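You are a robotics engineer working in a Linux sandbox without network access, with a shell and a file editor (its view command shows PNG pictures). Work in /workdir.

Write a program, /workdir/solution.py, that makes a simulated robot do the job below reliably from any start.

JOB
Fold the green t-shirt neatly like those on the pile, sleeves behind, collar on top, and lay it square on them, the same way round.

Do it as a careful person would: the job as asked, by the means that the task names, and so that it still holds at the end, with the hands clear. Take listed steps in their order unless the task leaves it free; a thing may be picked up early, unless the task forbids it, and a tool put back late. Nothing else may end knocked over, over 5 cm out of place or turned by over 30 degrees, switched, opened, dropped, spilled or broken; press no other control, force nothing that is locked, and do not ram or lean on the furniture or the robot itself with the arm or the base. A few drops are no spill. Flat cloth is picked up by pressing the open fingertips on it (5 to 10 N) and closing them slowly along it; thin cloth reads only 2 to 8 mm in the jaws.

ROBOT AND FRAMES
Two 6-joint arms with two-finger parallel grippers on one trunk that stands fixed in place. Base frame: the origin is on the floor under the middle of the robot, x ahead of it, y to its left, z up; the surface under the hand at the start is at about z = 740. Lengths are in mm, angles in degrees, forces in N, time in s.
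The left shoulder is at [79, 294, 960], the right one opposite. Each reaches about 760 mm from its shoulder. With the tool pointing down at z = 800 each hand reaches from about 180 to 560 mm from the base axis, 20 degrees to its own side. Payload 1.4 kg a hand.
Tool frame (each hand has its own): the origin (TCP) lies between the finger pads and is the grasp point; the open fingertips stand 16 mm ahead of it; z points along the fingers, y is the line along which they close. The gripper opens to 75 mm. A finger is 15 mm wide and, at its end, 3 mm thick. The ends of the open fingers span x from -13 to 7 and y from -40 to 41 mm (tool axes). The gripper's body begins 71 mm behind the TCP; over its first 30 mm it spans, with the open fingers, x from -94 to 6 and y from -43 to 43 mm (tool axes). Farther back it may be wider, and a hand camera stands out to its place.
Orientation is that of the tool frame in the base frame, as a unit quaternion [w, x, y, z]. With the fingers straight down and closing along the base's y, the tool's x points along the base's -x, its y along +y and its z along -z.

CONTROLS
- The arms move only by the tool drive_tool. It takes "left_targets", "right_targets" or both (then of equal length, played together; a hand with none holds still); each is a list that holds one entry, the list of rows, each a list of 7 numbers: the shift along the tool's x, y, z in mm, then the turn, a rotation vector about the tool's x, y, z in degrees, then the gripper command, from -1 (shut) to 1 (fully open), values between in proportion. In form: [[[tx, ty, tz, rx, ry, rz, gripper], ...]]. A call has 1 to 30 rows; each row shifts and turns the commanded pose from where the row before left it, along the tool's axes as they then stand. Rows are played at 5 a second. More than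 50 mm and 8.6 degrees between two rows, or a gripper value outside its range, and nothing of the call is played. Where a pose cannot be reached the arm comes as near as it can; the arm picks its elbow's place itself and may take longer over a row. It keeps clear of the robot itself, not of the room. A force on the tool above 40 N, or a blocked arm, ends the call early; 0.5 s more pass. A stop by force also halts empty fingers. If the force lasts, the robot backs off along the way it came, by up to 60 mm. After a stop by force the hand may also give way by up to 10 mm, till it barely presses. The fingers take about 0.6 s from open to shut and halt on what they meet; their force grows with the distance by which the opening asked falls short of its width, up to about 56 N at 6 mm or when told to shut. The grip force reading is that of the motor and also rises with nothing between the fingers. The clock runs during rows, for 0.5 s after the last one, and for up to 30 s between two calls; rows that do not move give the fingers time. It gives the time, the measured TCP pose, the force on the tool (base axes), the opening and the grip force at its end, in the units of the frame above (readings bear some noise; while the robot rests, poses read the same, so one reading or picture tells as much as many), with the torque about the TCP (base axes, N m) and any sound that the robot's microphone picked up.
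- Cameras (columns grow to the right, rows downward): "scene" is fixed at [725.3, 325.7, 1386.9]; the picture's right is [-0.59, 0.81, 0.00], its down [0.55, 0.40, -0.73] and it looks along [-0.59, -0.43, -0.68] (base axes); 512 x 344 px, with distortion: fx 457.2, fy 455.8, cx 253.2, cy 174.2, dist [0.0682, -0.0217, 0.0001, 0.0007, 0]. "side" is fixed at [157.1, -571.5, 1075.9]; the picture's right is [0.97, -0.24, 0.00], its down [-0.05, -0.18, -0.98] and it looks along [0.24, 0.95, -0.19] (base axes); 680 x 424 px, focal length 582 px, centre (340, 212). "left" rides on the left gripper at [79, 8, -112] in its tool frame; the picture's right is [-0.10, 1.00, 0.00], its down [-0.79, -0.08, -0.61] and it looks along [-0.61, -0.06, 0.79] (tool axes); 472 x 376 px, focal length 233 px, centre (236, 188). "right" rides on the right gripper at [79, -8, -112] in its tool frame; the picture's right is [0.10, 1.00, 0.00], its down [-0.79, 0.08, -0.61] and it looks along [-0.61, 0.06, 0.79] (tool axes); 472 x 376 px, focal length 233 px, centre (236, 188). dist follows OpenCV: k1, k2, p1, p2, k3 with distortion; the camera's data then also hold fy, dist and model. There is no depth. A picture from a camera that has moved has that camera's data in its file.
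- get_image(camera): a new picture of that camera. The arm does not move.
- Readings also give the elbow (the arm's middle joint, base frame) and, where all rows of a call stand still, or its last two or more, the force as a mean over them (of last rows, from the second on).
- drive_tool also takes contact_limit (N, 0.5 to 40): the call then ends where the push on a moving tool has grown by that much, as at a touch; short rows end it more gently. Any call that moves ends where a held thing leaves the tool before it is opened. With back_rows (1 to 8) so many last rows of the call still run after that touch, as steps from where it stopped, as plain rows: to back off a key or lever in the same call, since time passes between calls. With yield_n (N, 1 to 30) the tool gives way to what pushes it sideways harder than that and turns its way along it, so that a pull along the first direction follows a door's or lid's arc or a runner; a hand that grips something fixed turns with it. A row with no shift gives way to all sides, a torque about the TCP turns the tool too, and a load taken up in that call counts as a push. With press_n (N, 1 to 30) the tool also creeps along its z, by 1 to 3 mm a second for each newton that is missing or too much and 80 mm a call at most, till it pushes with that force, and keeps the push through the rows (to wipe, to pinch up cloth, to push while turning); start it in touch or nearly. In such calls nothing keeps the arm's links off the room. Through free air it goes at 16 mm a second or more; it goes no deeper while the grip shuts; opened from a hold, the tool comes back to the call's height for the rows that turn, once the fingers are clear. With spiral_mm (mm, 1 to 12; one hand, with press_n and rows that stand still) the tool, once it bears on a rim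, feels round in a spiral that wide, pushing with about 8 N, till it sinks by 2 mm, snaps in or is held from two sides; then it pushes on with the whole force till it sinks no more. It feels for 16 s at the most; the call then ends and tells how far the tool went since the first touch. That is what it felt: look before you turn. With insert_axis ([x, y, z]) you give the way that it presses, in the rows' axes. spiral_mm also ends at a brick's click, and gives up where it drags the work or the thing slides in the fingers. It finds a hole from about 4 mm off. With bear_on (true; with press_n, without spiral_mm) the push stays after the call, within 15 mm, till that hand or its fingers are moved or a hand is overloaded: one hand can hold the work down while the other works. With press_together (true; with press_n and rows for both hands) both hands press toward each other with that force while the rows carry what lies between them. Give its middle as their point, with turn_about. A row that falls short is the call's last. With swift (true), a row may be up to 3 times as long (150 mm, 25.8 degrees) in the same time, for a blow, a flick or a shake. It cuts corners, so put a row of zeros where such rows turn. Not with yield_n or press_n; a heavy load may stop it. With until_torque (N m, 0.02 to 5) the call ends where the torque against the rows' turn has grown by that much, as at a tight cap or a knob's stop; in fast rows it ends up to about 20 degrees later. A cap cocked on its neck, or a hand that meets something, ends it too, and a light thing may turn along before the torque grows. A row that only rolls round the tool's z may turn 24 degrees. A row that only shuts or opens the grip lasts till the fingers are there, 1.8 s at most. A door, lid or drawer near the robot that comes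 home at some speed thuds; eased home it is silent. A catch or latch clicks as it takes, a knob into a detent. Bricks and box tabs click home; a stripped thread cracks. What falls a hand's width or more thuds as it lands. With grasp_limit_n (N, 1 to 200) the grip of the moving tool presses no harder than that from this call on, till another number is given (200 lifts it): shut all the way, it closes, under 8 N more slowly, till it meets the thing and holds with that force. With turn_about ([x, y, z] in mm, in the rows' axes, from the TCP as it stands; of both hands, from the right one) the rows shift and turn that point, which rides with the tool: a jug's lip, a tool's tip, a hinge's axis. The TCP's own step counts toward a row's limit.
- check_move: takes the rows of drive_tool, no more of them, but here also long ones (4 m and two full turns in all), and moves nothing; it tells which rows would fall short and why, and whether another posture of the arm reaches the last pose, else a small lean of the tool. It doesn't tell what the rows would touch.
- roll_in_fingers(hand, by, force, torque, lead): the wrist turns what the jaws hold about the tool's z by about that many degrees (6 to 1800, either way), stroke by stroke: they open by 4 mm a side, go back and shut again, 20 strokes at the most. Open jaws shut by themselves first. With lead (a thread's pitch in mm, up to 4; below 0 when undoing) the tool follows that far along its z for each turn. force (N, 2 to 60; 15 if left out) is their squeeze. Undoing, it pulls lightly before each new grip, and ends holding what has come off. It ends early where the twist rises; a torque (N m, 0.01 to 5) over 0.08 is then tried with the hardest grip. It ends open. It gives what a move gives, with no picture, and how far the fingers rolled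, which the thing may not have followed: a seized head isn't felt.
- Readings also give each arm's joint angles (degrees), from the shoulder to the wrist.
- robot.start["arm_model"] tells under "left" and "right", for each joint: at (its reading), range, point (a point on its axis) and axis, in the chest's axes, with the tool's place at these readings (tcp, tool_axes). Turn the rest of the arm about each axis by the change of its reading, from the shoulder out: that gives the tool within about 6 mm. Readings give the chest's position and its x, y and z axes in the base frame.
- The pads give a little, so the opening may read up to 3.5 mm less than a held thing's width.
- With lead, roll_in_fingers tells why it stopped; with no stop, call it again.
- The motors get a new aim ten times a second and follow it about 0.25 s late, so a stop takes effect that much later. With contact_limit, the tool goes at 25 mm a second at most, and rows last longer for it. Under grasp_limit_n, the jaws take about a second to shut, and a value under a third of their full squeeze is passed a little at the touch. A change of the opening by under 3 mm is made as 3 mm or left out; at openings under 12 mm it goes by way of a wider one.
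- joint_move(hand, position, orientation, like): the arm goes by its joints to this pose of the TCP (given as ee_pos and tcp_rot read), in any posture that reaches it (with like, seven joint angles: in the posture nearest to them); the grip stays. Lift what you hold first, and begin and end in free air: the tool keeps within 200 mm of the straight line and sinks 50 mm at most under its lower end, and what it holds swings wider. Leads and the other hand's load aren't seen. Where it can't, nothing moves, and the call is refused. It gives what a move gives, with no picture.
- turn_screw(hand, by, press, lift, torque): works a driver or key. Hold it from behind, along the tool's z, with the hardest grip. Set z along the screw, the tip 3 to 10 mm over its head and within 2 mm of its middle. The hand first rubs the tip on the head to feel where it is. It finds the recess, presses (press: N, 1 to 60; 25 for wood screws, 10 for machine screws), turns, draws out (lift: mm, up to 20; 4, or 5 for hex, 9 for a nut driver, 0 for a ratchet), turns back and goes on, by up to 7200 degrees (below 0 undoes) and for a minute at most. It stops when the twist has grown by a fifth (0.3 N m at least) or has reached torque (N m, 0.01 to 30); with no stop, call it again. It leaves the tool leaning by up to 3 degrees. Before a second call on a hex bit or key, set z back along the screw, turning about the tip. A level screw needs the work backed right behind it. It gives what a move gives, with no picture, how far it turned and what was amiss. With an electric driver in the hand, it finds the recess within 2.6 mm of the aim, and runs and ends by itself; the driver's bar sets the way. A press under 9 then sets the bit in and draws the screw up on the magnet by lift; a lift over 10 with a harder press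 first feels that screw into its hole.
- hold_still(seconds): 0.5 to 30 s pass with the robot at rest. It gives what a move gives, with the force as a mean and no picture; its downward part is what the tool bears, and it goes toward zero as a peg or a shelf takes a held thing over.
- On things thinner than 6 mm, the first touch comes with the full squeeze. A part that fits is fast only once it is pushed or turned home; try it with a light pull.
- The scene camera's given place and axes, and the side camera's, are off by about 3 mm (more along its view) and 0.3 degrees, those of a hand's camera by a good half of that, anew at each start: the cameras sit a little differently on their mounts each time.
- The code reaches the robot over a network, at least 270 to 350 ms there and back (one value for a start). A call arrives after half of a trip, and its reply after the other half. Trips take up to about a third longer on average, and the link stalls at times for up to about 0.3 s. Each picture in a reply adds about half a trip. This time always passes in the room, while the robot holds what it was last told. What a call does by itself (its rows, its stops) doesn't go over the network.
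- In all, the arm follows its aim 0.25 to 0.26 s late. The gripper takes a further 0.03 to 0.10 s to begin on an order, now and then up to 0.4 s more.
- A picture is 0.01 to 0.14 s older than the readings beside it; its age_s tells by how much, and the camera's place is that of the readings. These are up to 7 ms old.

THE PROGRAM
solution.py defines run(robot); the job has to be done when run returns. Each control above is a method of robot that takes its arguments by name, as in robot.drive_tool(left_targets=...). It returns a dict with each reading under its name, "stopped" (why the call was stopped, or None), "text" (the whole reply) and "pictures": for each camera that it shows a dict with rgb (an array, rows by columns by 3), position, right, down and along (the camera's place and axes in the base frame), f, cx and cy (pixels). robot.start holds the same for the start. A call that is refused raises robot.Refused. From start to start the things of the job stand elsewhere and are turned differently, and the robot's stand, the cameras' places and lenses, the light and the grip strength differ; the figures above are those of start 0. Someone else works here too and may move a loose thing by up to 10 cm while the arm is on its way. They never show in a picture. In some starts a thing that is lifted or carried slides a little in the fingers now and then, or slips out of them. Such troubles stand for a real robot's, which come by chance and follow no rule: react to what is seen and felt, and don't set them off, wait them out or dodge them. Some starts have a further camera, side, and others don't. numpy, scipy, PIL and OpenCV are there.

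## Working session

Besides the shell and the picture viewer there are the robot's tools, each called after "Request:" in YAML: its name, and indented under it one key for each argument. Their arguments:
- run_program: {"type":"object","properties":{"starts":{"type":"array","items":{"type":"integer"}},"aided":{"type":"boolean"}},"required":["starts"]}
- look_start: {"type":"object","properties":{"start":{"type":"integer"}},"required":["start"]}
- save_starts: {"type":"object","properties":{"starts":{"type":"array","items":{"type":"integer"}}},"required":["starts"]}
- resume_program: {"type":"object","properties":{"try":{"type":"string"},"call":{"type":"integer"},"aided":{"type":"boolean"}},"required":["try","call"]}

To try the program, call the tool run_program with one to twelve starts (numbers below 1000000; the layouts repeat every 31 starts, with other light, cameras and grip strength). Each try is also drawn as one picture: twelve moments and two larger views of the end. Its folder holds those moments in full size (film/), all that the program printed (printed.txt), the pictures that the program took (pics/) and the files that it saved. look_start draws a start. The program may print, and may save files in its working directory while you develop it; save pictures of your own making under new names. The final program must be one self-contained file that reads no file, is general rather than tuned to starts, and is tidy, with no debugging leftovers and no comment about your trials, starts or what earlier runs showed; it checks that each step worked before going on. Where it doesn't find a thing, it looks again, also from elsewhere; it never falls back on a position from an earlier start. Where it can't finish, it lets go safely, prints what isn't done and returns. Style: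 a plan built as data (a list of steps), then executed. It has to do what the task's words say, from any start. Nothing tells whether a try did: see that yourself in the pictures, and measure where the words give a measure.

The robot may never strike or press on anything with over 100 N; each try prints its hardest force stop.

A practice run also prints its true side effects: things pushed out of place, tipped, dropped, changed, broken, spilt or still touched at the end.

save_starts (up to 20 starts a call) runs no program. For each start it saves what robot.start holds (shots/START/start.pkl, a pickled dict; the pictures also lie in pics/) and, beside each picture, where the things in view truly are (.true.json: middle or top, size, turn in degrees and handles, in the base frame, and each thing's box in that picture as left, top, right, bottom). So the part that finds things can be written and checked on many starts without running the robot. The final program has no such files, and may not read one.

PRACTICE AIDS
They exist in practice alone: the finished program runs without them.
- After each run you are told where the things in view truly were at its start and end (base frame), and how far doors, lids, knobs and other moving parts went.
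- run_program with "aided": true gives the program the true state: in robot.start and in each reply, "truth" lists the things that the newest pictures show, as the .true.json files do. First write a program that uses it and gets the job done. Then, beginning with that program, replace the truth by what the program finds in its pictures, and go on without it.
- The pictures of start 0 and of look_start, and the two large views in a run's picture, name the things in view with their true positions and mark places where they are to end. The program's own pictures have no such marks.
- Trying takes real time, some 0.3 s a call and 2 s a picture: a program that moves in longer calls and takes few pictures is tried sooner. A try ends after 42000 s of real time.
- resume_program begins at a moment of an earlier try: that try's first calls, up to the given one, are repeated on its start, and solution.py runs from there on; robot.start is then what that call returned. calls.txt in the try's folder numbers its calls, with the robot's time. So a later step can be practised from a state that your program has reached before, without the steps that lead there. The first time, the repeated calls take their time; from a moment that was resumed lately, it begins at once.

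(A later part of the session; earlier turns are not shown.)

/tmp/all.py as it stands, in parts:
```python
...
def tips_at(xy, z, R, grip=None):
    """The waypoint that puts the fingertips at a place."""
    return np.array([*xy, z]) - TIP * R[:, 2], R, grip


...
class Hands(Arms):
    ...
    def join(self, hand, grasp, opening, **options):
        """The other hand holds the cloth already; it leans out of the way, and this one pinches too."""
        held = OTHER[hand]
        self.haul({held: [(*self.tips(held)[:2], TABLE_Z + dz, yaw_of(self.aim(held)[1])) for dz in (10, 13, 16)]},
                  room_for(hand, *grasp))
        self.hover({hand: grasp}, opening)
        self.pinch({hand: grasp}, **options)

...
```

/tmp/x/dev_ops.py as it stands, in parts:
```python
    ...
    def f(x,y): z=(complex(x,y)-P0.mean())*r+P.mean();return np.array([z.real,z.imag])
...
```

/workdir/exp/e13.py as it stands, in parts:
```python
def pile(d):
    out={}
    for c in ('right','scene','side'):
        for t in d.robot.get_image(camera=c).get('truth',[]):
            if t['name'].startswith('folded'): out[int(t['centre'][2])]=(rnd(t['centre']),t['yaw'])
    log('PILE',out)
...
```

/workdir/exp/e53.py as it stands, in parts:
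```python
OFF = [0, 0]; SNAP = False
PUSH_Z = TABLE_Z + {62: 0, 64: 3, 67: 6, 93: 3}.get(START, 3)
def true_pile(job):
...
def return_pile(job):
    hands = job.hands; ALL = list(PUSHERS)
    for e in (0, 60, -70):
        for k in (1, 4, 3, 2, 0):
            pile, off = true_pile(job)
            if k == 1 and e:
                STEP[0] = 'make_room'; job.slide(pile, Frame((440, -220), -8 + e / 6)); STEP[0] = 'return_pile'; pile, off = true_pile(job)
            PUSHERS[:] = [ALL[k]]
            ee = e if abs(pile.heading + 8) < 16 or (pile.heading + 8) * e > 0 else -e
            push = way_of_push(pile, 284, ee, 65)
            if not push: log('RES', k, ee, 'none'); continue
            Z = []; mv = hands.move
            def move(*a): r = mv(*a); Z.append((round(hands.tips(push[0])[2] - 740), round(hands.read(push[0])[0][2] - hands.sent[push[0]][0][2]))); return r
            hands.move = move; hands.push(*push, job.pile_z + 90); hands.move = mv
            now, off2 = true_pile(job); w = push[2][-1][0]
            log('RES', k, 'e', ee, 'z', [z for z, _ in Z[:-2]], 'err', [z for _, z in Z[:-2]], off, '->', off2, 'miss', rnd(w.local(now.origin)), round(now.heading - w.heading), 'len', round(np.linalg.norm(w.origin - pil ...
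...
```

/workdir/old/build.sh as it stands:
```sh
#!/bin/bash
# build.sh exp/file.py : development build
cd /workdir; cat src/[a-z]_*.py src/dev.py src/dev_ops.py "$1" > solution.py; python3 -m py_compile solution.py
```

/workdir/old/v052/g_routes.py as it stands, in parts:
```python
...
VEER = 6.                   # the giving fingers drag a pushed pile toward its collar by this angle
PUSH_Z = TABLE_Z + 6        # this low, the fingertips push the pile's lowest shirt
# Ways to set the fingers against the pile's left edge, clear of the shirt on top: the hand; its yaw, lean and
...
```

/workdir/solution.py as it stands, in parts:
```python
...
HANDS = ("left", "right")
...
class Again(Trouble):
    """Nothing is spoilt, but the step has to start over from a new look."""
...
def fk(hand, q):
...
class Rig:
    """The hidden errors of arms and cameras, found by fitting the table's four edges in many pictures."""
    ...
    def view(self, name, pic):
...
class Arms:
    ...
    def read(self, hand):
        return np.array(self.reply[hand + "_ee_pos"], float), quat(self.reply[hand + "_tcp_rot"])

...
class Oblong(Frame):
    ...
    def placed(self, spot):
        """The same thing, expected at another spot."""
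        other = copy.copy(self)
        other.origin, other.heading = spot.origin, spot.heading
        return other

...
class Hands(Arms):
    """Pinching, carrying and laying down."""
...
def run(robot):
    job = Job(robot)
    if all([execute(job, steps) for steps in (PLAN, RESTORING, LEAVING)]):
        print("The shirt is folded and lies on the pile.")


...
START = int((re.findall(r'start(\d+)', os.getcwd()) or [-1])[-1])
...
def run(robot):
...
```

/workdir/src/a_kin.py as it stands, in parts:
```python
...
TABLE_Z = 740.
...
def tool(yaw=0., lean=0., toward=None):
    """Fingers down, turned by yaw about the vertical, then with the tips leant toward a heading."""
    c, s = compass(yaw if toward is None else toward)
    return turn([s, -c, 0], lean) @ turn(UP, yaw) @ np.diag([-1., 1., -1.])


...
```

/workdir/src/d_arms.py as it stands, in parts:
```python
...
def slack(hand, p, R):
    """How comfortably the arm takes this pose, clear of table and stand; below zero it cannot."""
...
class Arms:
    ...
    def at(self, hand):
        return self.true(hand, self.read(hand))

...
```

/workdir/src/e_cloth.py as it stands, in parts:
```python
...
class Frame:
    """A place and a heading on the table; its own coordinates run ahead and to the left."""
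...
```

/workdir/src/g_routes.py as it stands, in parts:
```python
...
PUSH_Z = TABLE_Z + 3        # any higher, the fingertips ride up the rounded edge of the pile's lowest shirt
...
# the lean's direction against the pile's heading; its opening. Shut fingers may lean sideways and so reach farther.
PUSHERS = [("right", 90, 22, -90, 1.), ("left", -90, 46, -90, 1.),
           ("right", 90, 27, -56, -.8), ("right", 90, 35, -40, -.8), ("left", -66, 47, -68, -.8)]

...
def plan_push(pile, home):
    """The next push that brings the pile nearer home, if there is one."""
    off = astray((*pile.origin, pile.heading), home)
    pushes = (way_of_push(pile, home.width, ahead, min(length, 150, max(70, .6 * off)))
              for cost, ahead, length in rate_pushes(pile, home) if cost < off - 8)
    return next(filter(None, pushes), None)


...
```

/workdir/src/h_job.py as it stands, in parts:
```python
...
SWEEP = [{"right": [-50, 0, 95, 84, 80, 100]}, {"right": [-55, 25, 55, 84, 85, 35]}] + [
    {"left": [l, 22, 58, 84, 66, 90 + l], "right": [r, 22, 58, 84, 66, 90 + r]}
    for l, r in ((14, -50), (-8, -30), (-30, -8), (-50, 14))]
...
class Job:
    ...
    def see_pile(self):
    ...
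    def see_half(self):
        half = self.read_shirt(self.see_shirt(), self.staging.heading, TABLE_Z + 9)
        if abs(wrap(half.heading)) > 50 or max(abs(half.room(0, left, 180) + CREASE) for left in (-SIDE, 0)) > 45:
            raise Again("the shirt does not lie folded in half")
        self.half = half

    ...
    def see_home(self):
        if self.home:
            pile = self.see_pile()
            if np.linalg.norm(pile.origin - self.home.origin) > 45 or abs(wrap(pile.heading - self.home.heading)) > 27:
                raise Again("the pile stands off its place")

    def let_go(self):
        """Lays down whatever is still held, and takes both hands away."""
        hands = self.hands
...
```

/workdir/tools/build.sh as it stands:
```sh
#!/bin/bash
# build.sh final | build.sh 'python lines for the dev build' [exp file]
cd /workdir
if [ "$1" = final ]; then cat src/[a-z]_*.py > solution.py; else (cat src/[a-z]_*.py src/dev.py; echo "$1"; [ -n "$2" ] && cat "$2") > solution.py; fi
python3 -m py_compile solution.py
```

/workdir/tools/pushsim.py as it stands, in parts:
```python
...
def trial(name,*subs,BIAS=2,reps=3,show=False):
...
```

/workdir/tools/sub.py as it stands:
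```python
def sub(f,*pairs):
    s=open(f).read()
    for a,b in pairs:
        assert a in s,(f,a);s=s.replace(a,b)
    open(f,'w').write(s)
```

```bash
cd /workdir && ls runs | tail -5; for d in runs/054*; do echo $d; grep -E "RES|Trace|Error" $d/log.txt | cut -c5-190 | sed 's/, /,/g'; done; grep -B2 -A2 "stopped" runs/054_start62/log.txt runs/054_start64/log.txt -h | sed 's/\[.stopped[^]]*\]/STOP/' | cut -c1-120 | head -40
```

```text
052_start787
054_start62
054_start64
054_start67
054_start93
runs/054_start62
1 e 0 z [13,9,8,8,9,10,10] err [8,4,10,17,19,19,20] [4,-2]-3 -> [5,-2]-3 miss [-4,3] 0 len 65 turn 0
4 e 0 z [12,11,9,9,9,10] err [7,6,11,18,19,0] [5,-2]-3 -> [4,-3]-3 miss [-7,35] -2 len 65 turn 0
3 e 0 z [15,7,7,6,6,7,6] err [11,3,9,16,17,16,16] [4,-3]-3 -> [2,4]-3 miss [-9,13] -5 len 65 turn 0
2 e 0 z [15,7,6,6,5,6,6] err [11,2,8,14,16,16,16] [2,4]-3 -> [1,7]-3 miss [-7,30] -3 len 65 turn 0
0 e 0 z [15,5,6,6,5,6,5] err [10,1,6,12,16,16,16] [1,7]-3 -> [1,6]-3 miss [-6,58] 0 len 65 turn 0
1 60 none
4 e 60 z [9,9] err [4,0] [4,2]-2 -> [4,2]-2 miss [-13,55] 14 len 57 turn -14
3 e 60 z [17,9,8,7,8,7,7] err [12,4,11,16,18,18,18] [4,2]-2 -> [2,5]-3 miss [-13,21] -2 len 65 turn -16
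2 60 none
0 60 none
1 e -70 z [12,9,8,9,10] err [8,4,11,18,0] [0,6]-3 -> [0,6]-3 miss [3,65] -18 len 65 turn 18
4 e -70 z [12,10,8,9,9,10,10] err [7,5,10,18,19,20,19] [0,6]-3 -> [6,-2]-3 miss [-1,0] -2 len 65 turn 18
3 e -70 z [13,8,7,6,6,5,5] err [9,3,9,16,16,15,16] [6,-2]-3 -> [4,3]-3 miss [1,35] -11 len 65 turn 18
2 e -70 z [14,7,6,5,4,4,5] err [10,2,8,13,15,15,0] [4,3]-3 -> [4,3]-2 miss [3,59] -17 len 65 turn 18
0 e -70 z [18,8,6,7,8,8,10] err [13,3,8,15,19,20,0] [4,3]-2 -> [5,1]-2 miss [4,46] -15 len 65 turn 18
runs/054_start64
1 e 0 z [16,11,6,6,6,6,7] err [8,3,5,8,11,13,13] [4,1]-3 -> [5,-1]-2 miss [-4,1] 1 len 65 turn 0
4 e 0 z [18,14,7,6,6,6,6] err [10,6,6,10,13,13,13] [5,-1]-2 -> [4,3]-3 miss [-9,5] -3 len 65 turn 0
3 e 0 z [12,8,7,7,7,7,7] err [4,1,6,10,13,14,14] [4,3]-3 -> [1,9]-2 miss [-10,5] -6 len 65 turn 0
2 e 0 z [12,7,6,6,5,6,6] err [4,-1,3,6,8,10,13] [1,9]-2 -> [-2,11]-3 miss [-9,9] -4 len 65 turn 0
0 e 0 z [11,5,5,5,4,4,4] err [3,-3,0,2,3,4,5] [-2,11]-3 -> [-2,11]-2 miss [-6,5] 1 len 65 turn 0
1 60 none
4 e 60 z [15,13,8,6,6,6,6] err [7,5,7,10,12,13,13] [5,8]-3 -> [4,-1]-3 miss [-6,11] 1 len 57 turn -14
3 e 60 z [13,9,8,7,7,6,6] err [6,1,6,11,15,14,14] [4,-1]-3 -> [-3,7]-3 miss [-11,16] -4 len 65 turn -16
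2 e -60 z [11,7,7,6,5,4,4] err [3,0,4,8,11,13,14] [-3,7]-3 -> [-3,8]-3 miss [1,49] -13 len 65 turn 16
0 -60 none
1 e -70 z [14,13,6,6,7,7,7] err [6,5,5,8,11,13,14] [0,6]-2 -> [5,2]-3 miss [1,1] 0 len 65 turn 18
4 e -70 z [15,13,7,6,7,7,6] err [7,5,6,9,13,14,13] [5,2]-3 -> [-1,-4]-3 miss [-10,-9] 0 len 65 turn 18
3 e 70 z [10,8,9] err [2,1,0] [-1,-4]-3 -> [0,-2]-3 miss [-15,59] 16 len 65 turn -18
2 e 70 z [21,11,8,9,7,7,6] err [13,3,7,13,14,14,14] [0,-2]-3 -> [4,-6]-2 miss [-1,3] -4 len 65 turn -18
0 e -70 z [19,9,6,6,5,5,5] err [12,1,4,7,10,12,12] [4,-6]-2 -> [2,2]-3 miss [-10,-6] -1 len 65 turn 18
runs/054_start67
1 e 0 z [20,14,8,8,8,8,9] err [9,3,4,6,7,9,12] [4,5]-3 -> [4,3]-3 miss [-2,6] 1 len 65 turn 0
4 e 0 z [19,15,9,7,7,8,8] err [8,4,5,6,7,8,10] [4,3]-3 -> [4,-1]-3 miss [-3,-5] 3 len 65 turn 0
3 e 0 z [16,10,9,9,8,8,8] err [6,-1,2,5,7,9,11] [4,-1]-3 -> [4,4]-2 miss [-9,2] -4 len 65 turn 0
2 e 0 z [16,8,8,7,7,7,7] err [5,-3,-2,0,1,2,3] [4,4]-2 -> [3,6]-2 miss [-7,6] -2 len 65 turn 0
0 e 0 z [17,7,7,6,6,6,6] err [7,-5,-4,-4,-3,-3,-3] [3,6]-2 -> [2,6]-2 miss [-7,7] 0 len 65 turn 0
1 60 none
4 e 60 z [17,16,9,13,15,17,18] err [6,5,5,12,19,21,22] [5,7]-3 -> [4,3]-1 miss [3,9] 0 len 57 turn -14
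3 e 60 z [16,10,9,8,8,8,8] err [5,-1,3,5,8,9,11] [4,3]-1 -> [-4,11]-1 miss [-10,19] -3 len 65 turn -16
2 -60 none
0 -60 none
1 e -70 z [19,18,8,8,8,8,9] err [8,7,4,6,8,10,13] [-1,12]+0 -> [5,7]-1 miss [2,0] 0 len 65 turn 18
4 e -70 z [17,16,9,9,9,10,10] err [6,5,5,8,10,13,14] [5,7]-1 -> [-3,-1]-1 miss [-13,-13] 3 len 65 turn 18
3 e 70 z [15,10,9,9,8,8,8] err [4,-1,3,5,8,10,11] [-3,-1]-1 -> [4,3]-2 miss [7,2] -6 len 65 turn -18
2 e -70 z [13,8,8,7,7,7,6] err [3,-3,-1,1,2,3,3] [4,3]-2 -> [3,8]-1 miss [-5,3] -3 len 65 turn 18
0 e 70 z [16,11,9,6,7,8,10] err [5,0,3,3,4,5,9] [3,8]-1 -> [4,-1]-1 miss [1,2] 1 len 65 turn -18
runs/054_start93
1 e 0 z [16,10,8,8,9,9,10] err [8,2,7,12,16,16,17] [5,4]-3 -> [5,3]-3 miss [-6,7] 0 len 65 turn 0
4 e 0 z [16,13,9,9,10,10,10] err [8,5,8,14,17,16,16] [5,3]-3 -> [5,-2]-2 miss [-8,1] -3 len 65 turn 0
3 e 0 z [13,5,5,5,5,5,5] err [5,-3,-1,1,2,4,5] [5,-2]-2 -> [4,-1]-3 miss [-8,-1] -3 len 65 turn 0
2 e 0 z [13,4,4,4,4,4,4] err [6,-4,-3,-2,-1,0,1] [4,-1]-3 -> [4,-2]-3 miss [-6,0] -1 len 65 turn 0
0 e 0 z [13,3,3,3,3,3,3] err [5,-5,-5,-5,-5,-6,-6] [4,-2]-3 -> [4,-1]-3 miss [-6,2] 0 len 65 turn 0
1 e 60 z [15,12,8,7,8,8] err [7,3,7,12,15,15] [4,8]-3 -> [4,-1]-2 miss [-4,5] 1 len 41 turn -10
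4 60 none
3 e 60 z [15,5,5,5,7,4,4] err [7,-3,-1,1,6,7,8] [4,-1]-2 -> [-2,11]-2 miss [-13,16] -2 len 65 turn -16
2 60 none
0 60 none
1 e -70 z [14,12,8,9,10,10,11] err [7,4,7,14,16,17,17] [0,9]-2 -> [5,3]-3 miss [3,2] 0 len 65 turn 18
4 e -70 z [14,12,11] err [6,3,0] [5,3]-3 -> [5,3]-3 miss [3,65] -18 len 65 turn 18
3 e -70 z [13,5,5,5,5,4,4] err [6,-2,0,1,3,4,6] [5,3]-3 -> [3,3]-1 miss [-2,17] -5 len 65 turn 18
2 e 70 z [14,4,4,11,3,3,4] err [7,-4,-3,6,5,5,5] [3,3]-1 -> [5,-7]-2 miss [-6,3] -1 len 65 turn -18
0 e -70 z [14,5,3,2,3,2,3] err [6,-3,-4,-4,-5,-5,-6] [5,-7]-2 -> [3,3]-2 miss [-11,10] -1 len 65 turn 18
c87 122s r1 n2   SLACK -5   | l [473, -134, 760] l46 e[12, 14, 18] F[-10, 14, 9] g7.7
c88 124s r2 n2   SLACK -6   | l [478, -146, 760] l46 e[17, 18, 19] F[-9, 16, 9] g7.9
c89 125s r2 n2 STOP  SLACK -6   | l [481, -161, 761] l47 e[20, 19, 21] F[-1, 1, 0] g7.9
c90 127s r1 n3      | l [462, -97, 766] l45 e[-4, 4, -7] F[7, -7, -4] g7.9
c91 128s r1 n4      | l [459, -94, 867] l39 e[-4, 5, -13] F[-3, 3, -3] g7.9
--
c163 240s r2 n9      | l [491, -19, 884] l47 e[3, 2, 6] F[3, 0, 2] g6.8
c164 242s r1 n5      | l [489, -21, 760] l47 e[2, 1, 4] F[0, 0, 2] g6.8
c165 244s r1 n2 STOP     | l [492, -39, 759] l47 e[4, 12, 4] F[-4, 2, 1] g6.8
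c166 245s r1 n1      | l [486, -40, 760] l46 e[-2, 7, -13] F[-1, 2, -3] g7.0
c167 247s r1 n4      | l [483, -39, 866] l42 e[-4, 1, -13] F[-2, 2, -3] g6.8
--
c211 314s r7 n2      | l [432, -29, 760] l44 e[15, 19, 11] F[-4, 7, 6] g75.1
c212 315s r1 n2   SLACK -4   | l [432, -35, 760] l44 e[31, 31, 18] F[9, 7, 9] g75.1
c213 316s r1 n2 STOP  SLACK -4   | l [432, -40, 761] l43 e[46, 45, 21] F[-1, 0, 0] g75.1
c214 318s r1 n2      | l [425, -18, 777] l45 e[-2, 2, 3] F[-7, 2, 2] g75.1
c215 320s r1 n4      | l [424, -14, 869] l43 e[-1, 5, -10] F[2, 0, -3] g75.1
--
c262 393s r1 n2      | r [364, -162, 759] l26 e[29, 53, 15] F[-7, 10, 12] g8.1
c263 394s r1 n2      | r [364, -178, 759] l27 e[33, 61, 15] F[-8, 14, 13] g7.9
c264 396s r2 n2 STOP     | r [365, -182, 760] l27 e[35, 81, 16] F[-2, 0, 3] g8.1
c265 398s r1 n4      | r [345, -140, 776] l26 e[-1, -2, -1] F[-2, -6, 1] g8.1
c266 399s r1 n4      | r [345, -144, 876] l23 e[-1, -3, -6] F[0, 0, -3] g8.1
--
c279 420s r1 n2      | r [362, -180, 763] l17 e[23, 41, 19] F[0, 12, 8] g74.9
c280 421s r2 n2      | r [364, -194, 764] l17 e[28, 51, 20] F[-3, 13, 13] g74.9
c281 422s r1 n2 STOP     | r [364, -194, 765] l16 e[31, 75, 21] F[0, 2, 3] g75.1
c282 424s r1 n3      | r [347, -150, 775] l22 e[-2, -6, -2] F[-3, -4, 3] g75.1
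c283 426s r1 n4      | r [344, -157, 875] l17 e[-3, -6, -8] F[-2, 0, -3] g75.1
--
c263 373s r1 n5      | r [440, -154, 763] l34 e[1, 0, 2] F[-1, 0, 2] g6.6
c264 375s r1 n3      | r [449, -177, 761] l35 e[0, 4, 1] F[-1, 5, 1] g6.6
c265 376s r1 n2 STOP     | r [454, -184, 762] l35 e[-4, 22, 6] F[2, 1, 0] g6.6
c266 377s r1 n1      | r [442, -180, 769] l34 e[-6, -2, -9] F[-2, -2, -1] g6.6
c267 379s r1 n4      | r [437, -178, 868] l34 e[-5, 1, -11] F[0, -1, -3] g6.6
```

```bash
cd /workdir
cat tools/pushsim.py | head -40; python3 - <<'E'
import sys; sys.path.insert(0,'tools'); from post import G,np
globals().update({k:G[k] for k in 'Frame tool slack tips_at TABLE_Z'.split()})
for P in [("right",90,22,-90),("right",90,14,-90),("right",90,35,-40),("right",0,18,-70),("right",0,30,-35),("right",0,42,-22),("right",15,45,-10),("left",-90,46,-90),("left",-66,47,-68),("left",0,25,-90),("left",0,35,-70),("left",0,50,-55)]:
    h,yaw,lean,tw=P; out=[]
    for x,deg,e in ((440,-10,0),(490,-10,0),(490,5,70),(420,-25,-100),(400,15,-110),(500,-20,80)):
        ok=[y for y in range(-130,-640,-10) if min(slack(h,*tips_at(Frame((x,y),deg).at(e,140+o),TABLE_Z+u,tool(deg+yaw,lean,deg+tw))[:2]) for o,u in ((0,8),(55,8),(55,58)))>=2]
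        out.append('%4d..%4d'%(ok[0],ok[-1]) if ok else '    none  ')
    print('%-26s'%str(P),' | '.join(out))
E
```

```text
import pickle,numpy as np,sys
src=''.join(open('/workdir/src/'+f).read() for f in ('a_kin.py','c_eyes.py','d_arms.py','e_cloth.py','f_hands.py','g_routes.py'))
LAY=pickle.load(open('/workdir/layouts.pkl','rb'));LAY[19]['pile'][:]=[373,-344,1]
def trial(name,*subs,BIAS=2,reps=3,show=False):
    s=src
    for a,b in subs: assert a in s,a; s=s.replace(a,b)
    G={};exec(s,G);F=G['Frame'];rng=np.random.default_rng(1);N=lambda s:rng.normal(0,s);R=[];E=[]
    for n,L in LAY.items():
        home=F(L['pile'][:2],L['pile'][2]);home.width,home.length=276,347
        st=G['plan_staging'](home,L['table'])
        for _ in range(reps):
            p=F(st.origin+[BIAS+N(11),-3+N(7)],st.heading+1.5+N(2.5));es=[(*p.origin.round().astype(int).tolist(),round(p.heading))]
            for k in range(10):
                push=G['plan_push'](p,home)
                if not push: break
                h,o,w=push;e=w[0][0].local(w[0][1][:2])[0];l=np.linalg.norm(w[-1][0].origin-p.origin);k=h[0]+'so'[o>0];es.append((k,round(e),round(l)))
                ee,ll,dr={'lo':(1.25*e-3+N(4),l-4+N(5),12+.15*abs(e)+N(2)),'ls':(1.25*e+12+N(9),l+3+N(5),6),'ro':(1.05*e-13+N(11),l-5+N(10),9+N(8)),'rs':(1.45*e+10+N(16),l-.13*e-2+N(12),3+N(5))}[k]
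                b=-np.degrees(ee*ll/135**2);p=F(F(p.origin,p.heading+b/2).at(dr,-ll),p.heading+b);E.append(e);es[-1]+=(*p.origin.round().astype(int).tolist(),round(p.heading))
            R.append([np.linalg.norm(p.origin-home.origin),abs(p.heading-home.heading),len(es),*(p.origin-home.origin)])
            if show and (R[-1][0]>34 or R[-1][1]>17): print(n,home.origin.round(),round(home.heading),st.origin,np.round(R[-1]),es)
    R=np.array(R);E=np.array(E);print(name,'dist mean %.0f p95 %.0f max %.0f'%(R[:,0].mean(),np.percentile(R[:,0],95),R[:,0].max()),'xy',R[:,3:].mean(0).round(),'turn mean %.1f max %.0f'%(R[:,1].mean(),R[:,1].max()),'pushes %.1f'%R[:,2].mean(),'e>=60: %.2f e<=-70: %.2f per run'%((E>55).sum()/len(R),(E<-65).sum()/len(R)),flush=True)
if __name__=='__main__': trial('now',show=True)
('right', 90, 22, -90)     -350..-630 | -430..-630 | -400..-630 | -340..-630 |     none   |     none  
('right', 90, 14, -90)     -300..-630 | -390..-630 | -380..-630 | -280..-630 |     none   |     none  
('right', 90, 35, -40)     -230..-630 | -280..-630 | -240..-630 | -270..-630 |     none   | -530..-630
('right', 0, 18, -70)      -290..-630 | -390..-630 | -400..-630 | -260..-630 |     none   |     none  
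('right', 0, 30, -35)      -200..-630 | -260..-630 | -240..-630 | -210..-630 |     none   |     none  
('right', 0, 42, -22)      -150..-630 | -190..-630 | -160..-630 | -190..-630 |     none   | -350..-630
('right', 15, 45, -10)     -130..-630 | -140..-630 | -130..-630 | -150..-630 |     none   | -270..-630
('left', -90, 46, -90)     -130..-310 | -130..-230 | -130..-250 | -130..-380 |     none   |     none  
('left', -66, 47, -68)     -130..-370 | -130..-320 | -130..-320 | -130..-440 |     none   |     none  
('left', 0, 25, -90)       -130..-190 |     none   |     none   | -130..-280 |     none   |     none  
('left', 0, 35, -70)       -130..-300 | -130..-230 | -130..-240 | -130..-370 |     none   |     none  
('left', 0, 50, -55)       -130..-400 | -130..-350 | -130..-350 | -130..-470 |     none   |     none  
```

```bash
cd /workdir && cp old/v052/g_routes.py src/g_routes.py && python3 - <<'E'
import sys; sys.path.insert(0,'tools')
from sub import sub
import shutil; shutil.copy('exp/e53.py','exp/e55.py')
sub('exp/e55.py',
("{62: 0, 64: 3, 67: 6, 93: 3}","{62: 4, 64: 7, 67: 10, 93: 13}"),
("ALL = list(PUSHERS)",'''ALL = [("right", 90, 14, -90, 1.), ("right", 0, 30, -35, -1.), ("right", 0, 42, -22, -1.), ("left", 0, 35, -70, -1.), ("left", 0, 50, -55, -1.)]'''),
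("for k in (1, 4, 3, 2, 0):","for k in (3, 4, 2, 1, 0):"),
("if k == 1 and e:","if k == 3 and e:"),
("Frame((440, -220), -8 + e / 6)","Frame((440, -200), -8 + e / 6)"),
("for e in (0, 60, -70):","for e in (0, 50, -60):"))
E
tools/build.sh '' exp/e55.py && timeout 300 python3 tools/dry.py 0 2>&1 | tail -2 | cut -c1-100;  grep -E "RES|Trace|Error" /tmp/dry/x_start0/log.txt | cut -c1-150
```

```text
0 sim 309 awake 81 cpu 4 [] Not done: b (the pile is not in sight).
return_pile Again the pile is not in sight; return_pile Again the pile is not in sight; return_pile 
RES 3 e 0 z [9, 9, 4, 4, 4, 4, 4] err [0, 0, 0, 0, 0, 0, 0]  ->  miss [-5, -8] -2 len 65 turn 0
RES 4 e 0 z [11, 11, 6, 6, 6, 6, 6] err [0, 0, 0, 0, 0, 0, 0]  ->  miss [-7, -10] 0 len 65 turn 0
RES 2 e 0 z [12, 12, 7, 7, 7, 7, 7] err [0, 0, 0, 0, 0, 0, 0]  ->  miss [-7, -8] -1 len 65 turn 0
RES 1 e 0 z [11, 11, 6, 6, 6, 6, 6] err [0, 0, 0, 0, 0, 0, 0]  ->  miss [-7, -8] -1 len 65 turn 0
RES 0 e 0 z [11, 11, 6, 6, 6, 6, 6] err [0, 0, 0, 0, 0, 0, 0]  ->  miss [-7, -9] 0 len 65 turn 0
```

Request:
run_program:
  starts: [62,64,67,93]
  aided: true

```text
start 62: the program ran to its end; ended at 463 s after 318 calls; force stops 1, the hardest at 40 N; side effects: none; picture: runs/055_start62/film.png
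truly, at the start (base frame, mm): green t-shirt middle [424.0, 78.0, 761.0], its own corners (two of the hem, then the upper outer ends) [[334.0, 193.0, 741.0], [448.0, 83.0, 745.0], [302.0, 122.0, 744.0], [417.0, 260.0, 741.0]], the middle of its top edge [537.0, 116.0, 741.0], 24% lying open
truly, at the end (base frame, mm): green t-shirt middle [441.0, 313.0, 766.0], its own corners (two of the hem, then the upper outer ends) [[277.0, 281.0, 742.0], [404.0, 294.0, 745.0], [318.0, 168.0, 745.0], [443.0, 397.0, 808.0]], the middle of its top edge [415.0, 424.0, 742.0], 22% lying open; folded green t-shirt middle [488.0, -424.0, 769.0], turned -82.0 degrees; folded green t-shirt middle [491.0, -417.0, 749.0], turned -85.0 degrees
c262 stopped in row 2 (left hand): the force on the tool passed its limit a; home [-50, 237] -24

start 64: the program ran to its end; ended at 469 s after 335 calls; force stops 0; side effects: tee pile was pushed out of place; picture: runs/055_start64/film.png
truly, at the start (base frame, mm): green t-shirt middle [455.0, 87.0, 761.0], its own corners (two of the hem, then the upper outer ends) [[319.0, 140.0, 741.0], [473.0, 104.0, 745.0], [328.0, 62.0, 744.0], [356.0, 239.0, 741.0]], the middle of its top edge [533.0, 177.0, 741.0], 24% lying open; folded green t-shirt middle [462.0, -370.0, 769.0], turned -96.0 degrees; folded green t-shirt middle [466.0, -371.0, 749.0], turned -99.0 degrees
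truly, at the end (base frame, mm): green t-shirt middle [463.0, 347.0, 766.0], its own corners (two of the hem, then the upper outer ends) [[293.0, 267.0, 741.0], [423.0, 362.0, 745.0], [351.0, 225.0, 744.0], [408.0, 437.0, 809.0]], the middle of its top edge [488.0, 474.0, 746.0], 21% lying open; folded green t-shirt middle [469.0, -512.0, 769.0], turned -94.0 degrees; folded green t-shirt middle [473.0, -512.0, 749.0], turned -94.0 degrees
home [2, 169] -10

start 67: the program ran to its end; ended at 441 s after 321 calls; force stops 0; side effects: none; picture: runs/055_start67/film.png
truly, at the start (base frame, mm): green t-shirt middle [442.0, 91.0, 761.0], its own corners (two of the hem, then the upper outer ends) [[342.0, 197.0, 741.0], [465.0, 98.0, 745.0], [316.0, 123.0, 744.0], [418.0, 271.0, 741.0]], the middle of its top edge [550.0, 138.0, 741.0], 24% lying open
truly, at the end (base frame, mm): green t-shirt middle [449.0, 308.0, 767.0], its own corners (two of the hem, then the upper outer ends) [[288.0, 265.0, 742.0], [415.0, 293.0, 745.0], [331.0, 166.0, 745.0], [437.0, 389.0, 802.0]], the middle of its top edge [434.0, 457.0, 742.0], 22% lying open; folded green t-shirt middle [483.0, -498.0, 769.0], turned -91.0 degrees; folded green t-shirt middle [483.0, -487.0, 749.0], turned -90.0 degrees
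home [-25, 243] -7

start 93: the program ran to its end; ended at 438 s after 321 calls; force stops 0; side effects: none; picture: runs/055_start93/film.png
truly, at the start (base frame, mm): green t-shirt middle [424.0, 78.0, 761.0], its own corners (two of the hem, then the upper outer ends) [[334.0, 194.0, 741.0], [448.0, 84.0, 745.0], [302.0, 122.0, 744.0], [417.0, 260.0, 741.0]], the middle of its top edge [537.0, 116.0, 741.0], 24% lying open
truly, at the end (base frame, mm): green t-shirt middle [440.0, 319.0, 768.0], its own corners (two of the hem, then the upper outer ends) [[279.0, 279.0, 742.0], [402.0, 304.0, 745.0], [322.0, 175.0, 745.0], [436.0, 413.0, 808.0]], the middle of its top edge [423.0, 460.0, 743.0], 21% lying open; folded green t-shirt middle [499.0, -430.0, 769.0], turned -82.0 degrees; folded green t-shirt middle [495.0, -397.0, 749.0], turned -82.0 degrees
home [-53, 238] -24
```

```bash
cd /workdir; for d in $(ls -d runs/* | tail -4); do echo $d; grep -E "RES|Trace|Error" $d/log.txt | cut -c5-190 | sed 's/, /,/g'; done
```

```text
runs/055_start62
3 e 0 z [19,13,8,6,6,7,6] err [9,3,5,5,7,8,10] [5,-1]-2 -> [4,2]-3 miss [-3,29] -3 len 65 turn 0
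4 e 0 z [19,16,8,9,8,9,9] err [7,4,3,5,7,8,10] [4,2]-3 -> [2,5]-3 miss [-4,33] -4 len 65 turn 0
2 e 0 z [20,7,9,9,9,9,8] err [7,-6,-6,-5,-4,-3,-3] [2,5]-3 -> [2,8]-3 miss [-3,17] -2 len 65 turn 0
1 e 0 z [20,7,6,7,8,8,7] err [8,-5,-6,-6,-5,-4,-4] [2,8]-3 -> [1,8]-2 miss [-4,20] -1 len 65 turn 0
0 e 0 z [18,5,8,7,6,7,9] err [6,-7,-6,-6,-7,-7,-5] [1,8]-2 -> [1,8]-3 miss [-6,13] 0 len 65 turn 0
3 e 50 z [18,15,8,6,6,7] err [8,4,4,5,6,8] [4,3]-2 -> [5,-3]-3 miss [0,21] 1 len 41 turn -8
4 e 50 z [20,16,11,8,8,8,8] err [8,4,6,7,8,9,10] [5,-3]-3 -> [1,6]-3 miss [-7,35] 0 len 57 turn -11
2 e 50 z [22,8,9,9,9,9,8] err [9,-6,-5,-5,-4,-3,-3] [1,6]-3 -> [-3,7]-3 miss [-9,21] 1 len 65 turn -13
1 e -50 z [21,6,7,8,8,8,7] err [9,-5,-6,-4,-3,-2,-1] [-3,7]-3 -> [0,7]-3 miss [7,17] -3 len 65 turn 13
0 50 none
3 e -60 z [16,13,6,7,7,8,7] err [6,2,3,4,6,8,10] [1,5]-3 -> [5,-5]-3 miss [1,22] -8 len 65 turn 16
4 e -60 z [16,15,9,12] err [4,3,4,0] [5,-5]-3 -> [5,-7]-3 miss [2,52] -15 len 65 turn 16
2 e -60 z [20,10,9,9,9,9,9] err [7,-3,-3,-2,-1,0,0] [5,-7]-3 -> [4,8]-3 miss [2,20] -1 len 65 turn 16
1 e -60 z [17,9,8,7,6,6,6] err [5,-3,-2,-2,-2,-3,-4] [4,8]-3 -> [-2,-6]-3 miss [-7,-1] -3 len 65 turn 16
0 e 60 z [19,12,7,8,8,7,6] err [7,0,0,2,2,2,1] [-2,-6]-3 -> [4,7]-3 miss [-1,12] 1 len 65 turn -16
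runs/055_start64
3 e 0 z [21,15,9,8,8,8,7] err [8,2,3,3,2,2,0] [4,2]-2 -> [3,4]-3 miss [-4,16] -2 len 65 turn 0
4 e 0 z [23,20,13,10,6,7,10] err [8,5,4,4,0,-3,-3] [3,4]-3 -> [3,5]-3 miss [-6,17] -1 len 65 turn 0
2 e 0 z [21,11,12,12,11,11,11] err [5,-5,-5,-4,-4,-4,-5] [3,5]-3 -> [1,8]-3 miss [-7,10] -3 len 65 turn 0
1 e 0 z [21,11,8,9,11,11,10] err [6,-4,-5,-6,-4,-3,-3] [1,8]-3 -> [-1,10]-3 miss [-6,15] -2 len 65 turn 0
0 e 0 z [21,11,9,10,10,11,10] err [6,-5,-6,-5,-6,-5,-5] [-1,10]-3 -> [0,10]-3 miss [-5,10] 0 len 65 turn 0
3 e 50 z [22,18,11,7,5,7] err [8,4,4,3,-1,-3] [4,8]-3 -> [4,0]-3 miss [-4,12] 2 len 41 turn -8
4 e 50 z [22,19,15,10,6,7,10] err [7,4,6,6,2,-1,-1] [4,0]-3 -> [1,6]-3 miss [-10,23] -1 len 65 turn -13
2 e 50 z [22,9,13,13,13,11,11] err [6,-7,-6,-4,-3,-3,-3] [1,6]-3 -> [-4,7]-3 miss [-9,19] -1 len 65 turn -13
1 e -50 z [21,9,11,12,9,9,12] err [6,-6,-5,-3,-4,-5,-3] [-4,7]-3 -> [-1,8]-3 miss [2,11] -1 len 65 turn 13
0 e 50 z [21,8,10,12,14,16,16] err [6,-7,-7,-5,-1,5,11] [-1,8]-3 -> [-5,10]+0 miss [-9,22] 3 len 65 turn -13
3 e -60 z [21,15,10,4,4,5,5] err [7,2,4,0,-4,-8,-10] [0,8]-1 -> [4,1]-1 miss [-1,9] -3 len 65 turn 16
4 e -60 z [22,21,13,6,7,8,8] err [7,6,4,1,-3,-5,-7] [4,1]-1 -> [2,8]-1 miss [-7,15] -3 len 65 turn 16
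2 e 60 z [21,11,11,15,17,14,12] err [5,-6,-6,-2,3,7,7] [2,8]-1 -> [4,-4]-1 miss [-2,1] -1 len 65 turn -16
1 e -60 z [19,10,11,11,9,10,9] err [5,-5,-3,-2,-3,-3,-4] [4,-4]-1 -> [2,7]-1 miss [1,3] 1 len 65 turn 16
0 e 60 z [21,15,10,15,16,16,16] err [6,0,-1,4,10,15,16] [2,7]-1 -> [4,0]+0 miss [1,4] 3 len 65 turn -16
runs/055_start67
3 e 0 z [26,21,15,11,10,10,12] err [9,5,5,4,2,1,2] [5,2]-2 -> [4,0]-2 miss [-1,5] 1 len 65 turn 0
4 e 0 z [25,23,17,11,9,11,19] err [7,5,6,4,1,-2,4] [4,0]-2 -> [5,-2]-3 miss [-1,4] 1 len 65 turn 0
2 e 0 z [25,14,15,15,14,14,14] err [6,-5,-4,-4,-4,-4,-4] [5,-2]-3 -> [4,1]-2 miss [-7,3] -2 len 65 turn 0
1 e 0 z [24,12,14,14,12,12,12] err [7,-6,-5,-3,-4,-5,-5] [4,1]-2 -> [4,3]-3 miss [-4,7] -2 len 65 turn 0
0 e 0 z [25,13,14,13,14,13,13] err [7,-6,-5,-5,-5,-5,-5] [4,3]-3 -> [4,2]-3 miss [-6,3] 0 len 65 turn 0
3 e 50 z [25,22,16,11,8,10] err [9,5,6,6,3,1] [4,8]-3 -> [5,-1]-3 miss [-1,6] 1 len 41 turn -8
4 e 50 z [29,24,18,21,22,24,26] err [10,6,7,15,19,21,23] [5,-1]-3 -> [-3,15]+2 miss [-7,29] 0 len 65 turn -13
2 e 50 z [29,15,14,13,17,16,15] err [10,-5,-6,-7,-4,-3,-2] [-3,15]+2 -> [-8,15]+2 miss [-7,24] 0 len 65 turn -13
1 e -50 z [26,14,12,13,13,14,14] err [8,-4,-5,-4,-4,-3,-3] [-8,15]+2 -> [-5,18]+1 miss [4,14] -3 len 65 turn 13
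0 50 none
3 e -60 z [24,20,14,5,6,7,10] err [7,3,4,-2,-7,-11,-12] [-3,15]+1 -> [1,8]+1 miss [-1,10] -2 len 65 turn 16
4 e -60 z [24,24,16,10,10,12,13] err [6,5,4,1,-2,-3,-3] [1,8]+1 -> [-2,14]+1 miss [-5,15] -1 len 65 turn 16
2 e 60 z [25,14,16,22,20,15,13] err [6,-5,-4,4,10,11,10] [-2,14]+1 -> [1,5]+1 miss [-9,3] -1 len 65 turn -16
1 e -60 z [22,15,14,13,13,12,13] err [5,-4,-2,-2,-2,-3,-3] [1,5]+1 -> [-1,13]+1 miss [-4,2] 1 len 65 turn 16
0 e 60 z [24,19,16,18,18,19,20] err [6,1,3,8,13,15,17] [-1,13]+1 -> [0,10]+1 miss [2,13] 5 len 65 turn -16
runs/055_start93
3 e 0 z [27,23,16,14,13,12,15] err [7,3,4,3,2,0,1] [5,1]-3 -> [5,-1]-3 miss [-5,15] -1 len 65 turn 0
4 e 0 z [27,25,18,13,14,16,18] err [6,3,4,2,-1,0,1] [5,-1]-3 -> [5,-3]-3 miss [-5,13] -2 len 65 turn 0
2 e 0 z [28,18,19,22,20,18,18] err [6,-4,-3,2,5,5,6] [5,-3]-3 -> [5,-1]-2 miss [-6,15] 0 len 65 turn 0
1 e 0 z [27,14,18,20,21,21,19] err [6,-6,-4,0,5,10,13] [5,-1]-2 -> [3,2]-3 miss [0,25] -4 len 65 turn 0
0 e 0 z [27,14,18,19,20,20,20] err [5,-8,-6,-3,1,4,8] [3,2]-3 -> [2,15]+0 miss [-1,30] 0 len 65 turn 0
3 e 50 z [26,22,16,13,14,14] err [7,2,4,3,3,3] [3,17]-1 -> [4,9]+0 miss [-2,12] 2 len 41 turn -8
4 e 50 z [29,24,18,13,16,17,18] err [7,2,4,1,1,2,4] [4,9]+0 -> [0,19]+0 miss [-12,26] 0 len 57 turn -11
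2 e 50 z [29,16,18,21,23,23,23] err [7,-6,-5,-1,5,10,16] [0,19]+0 -> [-4,29]+2 miss [-11,50] 6 len 65 turn -13
1 e -50 z [27,16,15,18,21,21,16] err [6,-5,-6,-4,1,6,6] [-4,29]+2 -> [0,24]+3 miss [4,22] -5 len 65 turn 13
0 50 none
3 e -60 z [25,24,14,6,7,10,14] err [6,4,2,-6,-11,-14,-14] [-1,27]+2 -> [4,15]+3 miss [0,11] -3 len 65 turn 16
4 e -60 z [25,24,17,11,13,16,17] err [4,3,3,-2,-6,-6,-5] [4,15]+3 -> [2,29]+3 miss [-1,24] -3 len 65 turn 16
2 e -60 z [23,18,17,23,21,22,21] err [1,-4,-4,1,5,9,13] [2,29]+3 -> [1,20]+2 miss [-1,9] -9 len 65 turn 16
1 e 60 z [23,16,15,23,22,22,21] err [3,-5,-6,1,7,13,16] [1,20]+2 -> [4,23]+2 miss [3,35] 3 len 65 turn -16
0 e -60 z [24,15,17,20,22,22,22] err [3,-7,-6,-2,4,10,15] [4,23]+2 -> [1,33]+0 miss [7,37] -9 len 65 turn 16
```

```bash
cd /workdir
python3 - <<'E'
import sys; sys.path.insert(0,'tools')
from sub import sub
sub('src/g_routes.py',
('''PUSH_Z = TABLE_Z + 6        # this low, the fingertips push the pile's lowest shirt''',
 '''PUSH_Z = TABLE_Z + 4.5      # this low, the fingertips meet the pile's lowest shirt below its rounded edge'''),
('''PUSHERS = [("right", 90, 22, -90, 1.), ("left", -90, 46, -90, 1.),
           ("right", 90, 27, -56, -.8), ("right", 90, 35, -40, -.8), ("left", -66, 47, -68, -.8)]''',
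'''PUSHERS = [("right", 90, 15, -90, 1.), ("left", -90, 46, -90, 1.),
           ("right", 0, 30, -35, -1.), ("right", 0, 42, -22, -1.), ("left", 0, 40, -65, -1.)]'''),
("min(length, 150, max(70, .6 * off))","min(length, 120, max(70, .6 * off))"))
sub('src/h_job.py',
('''                raise Again("the pile stands off its place")
''','''                raise Again("the pile stands off its place")
            if pile.width > self.home.width + 36:
                raise Again("the pile's shirts have slid apart")
'''))
E
cat > /tmp/ps.py <<'E'
import sys; sys.path.insert(0,'/workdir/tools'); import pushsim as P
P.trial('now',show=True,BIAS=-3)
P.trial('noleftthin',(', ("left", 0, 40, -65, -1.)',''),BIAS=-3)
E
python3 /tmp/ps.py
cat > exp/e56.py <<'E'

def restore(robot):
    import json
    d = '/workdir/runs/052_start%d' % START
    def load(f): p = json.load(open(f[:-3] + 'json')); p['rgb'] = cv2.imread(f)[..., ::-1]; return p
    F = sorted(glob.glob(d + '/pics/*.png'))[4:]; C = lambda f: f[:-4].split('_')[-1]
    job = Job.__new__(Job); rig = job.rig = Rig(pickle.load(open('/workdir/shots/%d/start.pkl' % START, 'rb'))); rig.x = np.load(d + '/rigx.npy')
    calls = [int(l.split()[0]) for l in open(d + '/calls.txt') if 'get_image' in l]; k = calls.index(RESUME) + 1
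    job.hands = Hands(robot, rig); job.hands.sent = {h: fk(h, np.array(SWEEP[-1][h], float)) for h in HANDS}
    job.thorough, job.half, job.pile, job.pile_z = False, None, None, 779.
    job.views = [rig.view(C(f), load(f)) for f in F[20:30]]; job.home = job.see_pile(); job.staging = Frame((480, -200), -10); job.pile = job.home.placed(job.staging)
    job.views = [rig.view(C(f), load(f)) for f in F[k - 10:k]]; job.pile_z = 781.
    _calls[0], _n[0] = RESUME, 7; robot.clock = robot.start['clock']; return job, 7
RESUME = 205
E
rm runs/052_start785/rigx.npy; python3 tools/post.py runs/052_start785; sed -n '200,208p' runs/052_start785/calls.txt; tools/build.sh '' exp/e56.py; timeout 300 python3 tools/dry.py 0 10 19 2>&1 | tail -3; mkdir -p /tmp/dry/y_start785; cd /tmp/dry/y_start785; python3 - <<'E'
import pickle,time
G={'__name__':'x'}; exec(open('/workdir/solution.py').read(),G)
class R: start=pickle.load(open('/workdir/shots/785/start.pkl','rb'))
t=time.time(); j,k=G['restore'](R); j.see_half(); print(G['brief'](j.pile),G['brief'](j.home),time.time()-t)
E
tail -1 log.txt; grep -h pile_z /dev/null; python3 -c "
import pickle,glob
print([round(pickle.load(open(f,'rb'))['job']['pile_z']) for f in glob.glob('/workdir/runs/051*/step7.pkl')])"
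```

```text
10 [ 484. -494.] -8 [ 490. -190.] [ 7. 19.  5.  7. -1.] [(500, -192, -6), ('rs', 10, 120, 456, -331, -22), ('ro', -120, 82, 443, -393, 8), ('ro', -60, 56, 466, -453, 27), ('ro', 120, 48, 490, -495, 12)]
13 [ 485. -453.] 14 [ 450. -180.] [38.  6.  5. 32. 20.] [(443, -189, -8), ('lo', -20, 120, 454, -303, 3), ('ro', -10, 92, 483, -398, 5), ('ro', -20, 56, 508, -419, 7), ('ro', -10, 24, 517, -433, 7)]
19 [ 373. -344.] 1 [ 440. -170.] [21. 21.  3. 19.  9.] [(446, -169, -7), ('rs', 60, 95, 416, -267, -30), ('rs', -50, 70, 392, -335, -20)]
now dist mean 15 p95 31 max 38 xy [6. 2.] turn mean 3.1 max 21 pushes 4.8 e>=60: 0.31 e<=-70: 0.29 per run
noleftthin dist mean 17 p95 38 max 99 xy [6. 4.] turn mean 4.4 max 44 pushes 4.7 e>=60: 0.31 e<=-70: 0.27 per run
200 263.6 s drive_tool
201 263.9 s get_image
202 264.4 s get_image
203 266.2 s drive_tool
204 266.5 s get_image
205 267.0 s get_image
206 270.6 s drive_tool
207 272.6 s drive_tool
208 273.0 s get_image
0 sim 377 awake 102 cpu 9 [] staging [470, -200] -10.0;  ; ;  home [-9, -16] 6
10 sim 376 awake 102 cpu 9 [] staging [490, -190] -10.0;  ; ;  home [-16, -2] 7
19 sim 393 awake 118 cpu 10 [] staging [440, -170] -10.0;  ; ;  home [-1, -3] -16
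pile [482, -197] -10 L343 W274 neck1 fill0.97
[777, 776, 775, 775, 775, 775, 778, 775]Traceback (most recent call last):
  File "<stdin>", line 4, in <module>
  File "<string>", line 1372, in see_half
  File "<string>", line 1180, in read_shirt
  File "<string>", line 857, in park
  File "<string>", line 584, in posture
  File "<string>", line 1539, in _traced
  File "<string>", line 507, in play
AttributeError: type object 'R' has no attribute 'drive_tool'
```

```bash
cd /workdir && sed -i 's/job.pile_z = 781./job.pile_z = 776./; s/Frame((480, -200), -10)/Frame((490, -190), -10)/' exp/e56.py; cat > /tmp/ps.py <<'E'
import sys; sys.path.insert(0,'/workdir/tools'); import pushsim as P
k=sys.argv[1]
if k=='a':
    P.trial('now',show=True,BIAS=-3,reps=10)
else:
    P.trial('more',(', ("left", 0, 40, -65, -1.)',', ("left", 0, 35, -70, -1.), ("left", 0, 50, -55, -1.), ("right", 0, 18, -70, -1.)'),BIAS=-3,reps=10,show=True)
E
(python3 /tmp/ps.py a > /tmp/a.txt & python3 /tmp/ps.py b > /tmp/b.txt; wait); sed 's/, /,/g' /tmp/a.txt | cut -c1-210; sed 's/, /,/g' /tmp/b.txt | cut -c1-210
```

```text
4 [ 433. -474.] 9 [ 460. -190.] [40.  3.  5. 34. 21.] [(451,-186,-3),('rs',30,120,426,-312,-33),('ls',-110,62,408,-374,-10),('lo',-120,45,437,-412,8),('ro',20,56,466,-453,7)]
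15 [ 454. -407.] 11 [ 440. -200.] [42.  7.  4. 42.  4.] [(442,-204,-9),('lo',-20,120,450,-322,2),('ro',-10,70,481,-359,6),('ro',10,40,496,-404,4)]
15 [ 454. -407.] 11 [ 440. -200.] [ 38.   8.   4. -38.  -6.] [(453,-222,-8),('lo',10,57,461,-269,-10),('rs',30,72,433,-342,-29),('ro',-120,69,416,-414,3)]
15 [ 454. -407.] 11 [ 440. -200.] [36.  1.  4. 34. 11.] [(429,-196,-8),('lo',-20,120,437,-313,3),('ro',-20,70,459,-374,13),('ro',30,32,488,-397,13)]
17 [ 532. -421.] 9 [ 480. -190.] [36.  3.  4. 26. 26.] [(466,-190,-3),('lo',-40,119,499,-297,15),('ro',20,77,534,-370,12),('ro',30,48,558,-395,12)]
19 [ 373. -344.] 1 [ 440. -170.] [14. 22.  3. 11.  9.] [(450,-176,-7),('rs',60,95,424,-254,-37),('rs',-50,70,384,-335,-21)]
18 [ 512. -459.] 4 [ 480. -200.] [36.  0.  4. 35.  5.] [(487,-201,-6),('lo',-10,120,491,-313,-3),('ro',-20,89,520,-391,9),('ro',40,64,548,-454,3)]
23 [ 547. -419.] 10 [ 490. -190.] [37.  1.  4. 33. 18.] [(505,-194,-13),('lo',-50,115,521,-309,10),('ro',0,70,545,-364,10),('ro',20,56,580,-401,10)]
now dist mean 15 p95 31 max 42 xy [7. 3.] turn mean 3.2 max 22 pushes 4.7 e>=60: 0.24 e<=-70: 0.27 per run
15 [ 454. -407.] 11 [ 440. -200.] [42.  7.  4. 42.  4.] [(442,-204,-9),('lo',-20,120,450,-322,2),('ro',-10,70,481,-359,6),('ro',10,40,496,-404,4)]
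15 [ 454. -407.] 11 [ 440. -200.] [ 38.   8.   4. -38.  -6.] [(453,-222,-8),('lo',10,57,461,-269,-10),('rs',30,72,433,-342,-29),('ro',-120,69,416,-414,3)]
15 [ 454. -407.] 11 [ 440. -200.] [36.  1.  4. 34. 11.] [(429,-196,-8),('lo',-20,120,437,-313,3),('ro',-20,70,459,-374,13),('ro',30,32,488,-397,13)]
17 [ 532. -421.] 9 [ 480. -190.] [36.  3.  4. 26. 26.] [(466,-190,-3),('lo',-40,119,499,-297,15),('ro',20,77,534,-370,12),('ro',30,48,558,-395,12)]
19 [ 373. -344.] 1 [ 440. -170.] [20. 24.  4. 19. -6.] [(447,-176,-9),('ls',60,46,438,-227,-24),('rs',30,68,423,-276,-30),('rs',-40,70,392,-350,-23)]
18 [ 512. -459.] 4 [ 480. -200.] [38.  1.  6. 37.  4.] [(476,-192,-15),('lo',-40,119,483,-306,2),('ro',-10,94,490,-375,11),('ro',20,70,514,-432,7),('ro',30,24,527,-433,6),('ro',40,24,549,-454,4)]
23 [ 547. -419.] 10 [ 490. -190.] [44.  0.  4. 43. 12.] [(511,-195,-11),('lo',-30,120,527,-318,8),('ro',0,70,552,-389,11),('ro',10,24,590,-408,10)]
more dist mean 15 p95 31 max 44 xy [7. 3.] turn mean 3.3 max 24 pushes 4.7 e>=60: 0.24 e<=-70: 0.26 per run
```

```bash
cd /workdir && tools/build.sh '' exp/e56.py
```

```text
(no output)
```

Request:
resume_program:
  try: "052_start785"
  call: 205
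  aided: true

```text
start 785: the program ran to its end; ended at 480 s after 157 calls; force stops 0; side effects: none; picture: runs/056_start785/film.png
truly, at the start (base frame, mm): green t-shirt middle [438.0, -28.0, 761.0], its own corners (two of the hem, then the upper outer ends) [[363.0, 98.0, 741.0], [462.0, -25.0, 745.0], [322.0, 31.0, 744.0], [452.0, 153.0, 741.0]], the middle of its top edge [554.0, -4.0, 741.0], 24% lying open
truly, at the end (base frame, mm): green t-shirt middle [465.0, -500.0, 792.0], its own corners (two of the hem, then the upper outer ends) [[607.0, -487.0, 781.0], [581.0, -563.0, 781.0], [512.0, -463.0, 797.0], [506.0, -535.0, 780.0]], the middle of its top edge [648.0, -511.0, 781.0], 28% lying open; folded green t-shirt middle [499.0, -498.0, 769.0], turned -95.0 degrees; folded green t-shirt middle [503.0, -498.0, 749.0], turned -97.0 degrees
span 298; top825 [[-187,-130],[145,-121],[122,147],[-199,124]] n[149,2]; top821 [[-188,-138],[145,-121],[122,147],[-199,124]] n[149,2]; stack [473, -198] -9 L355 W283 neck-4 fill0.97; home [-10, -4] 4
```

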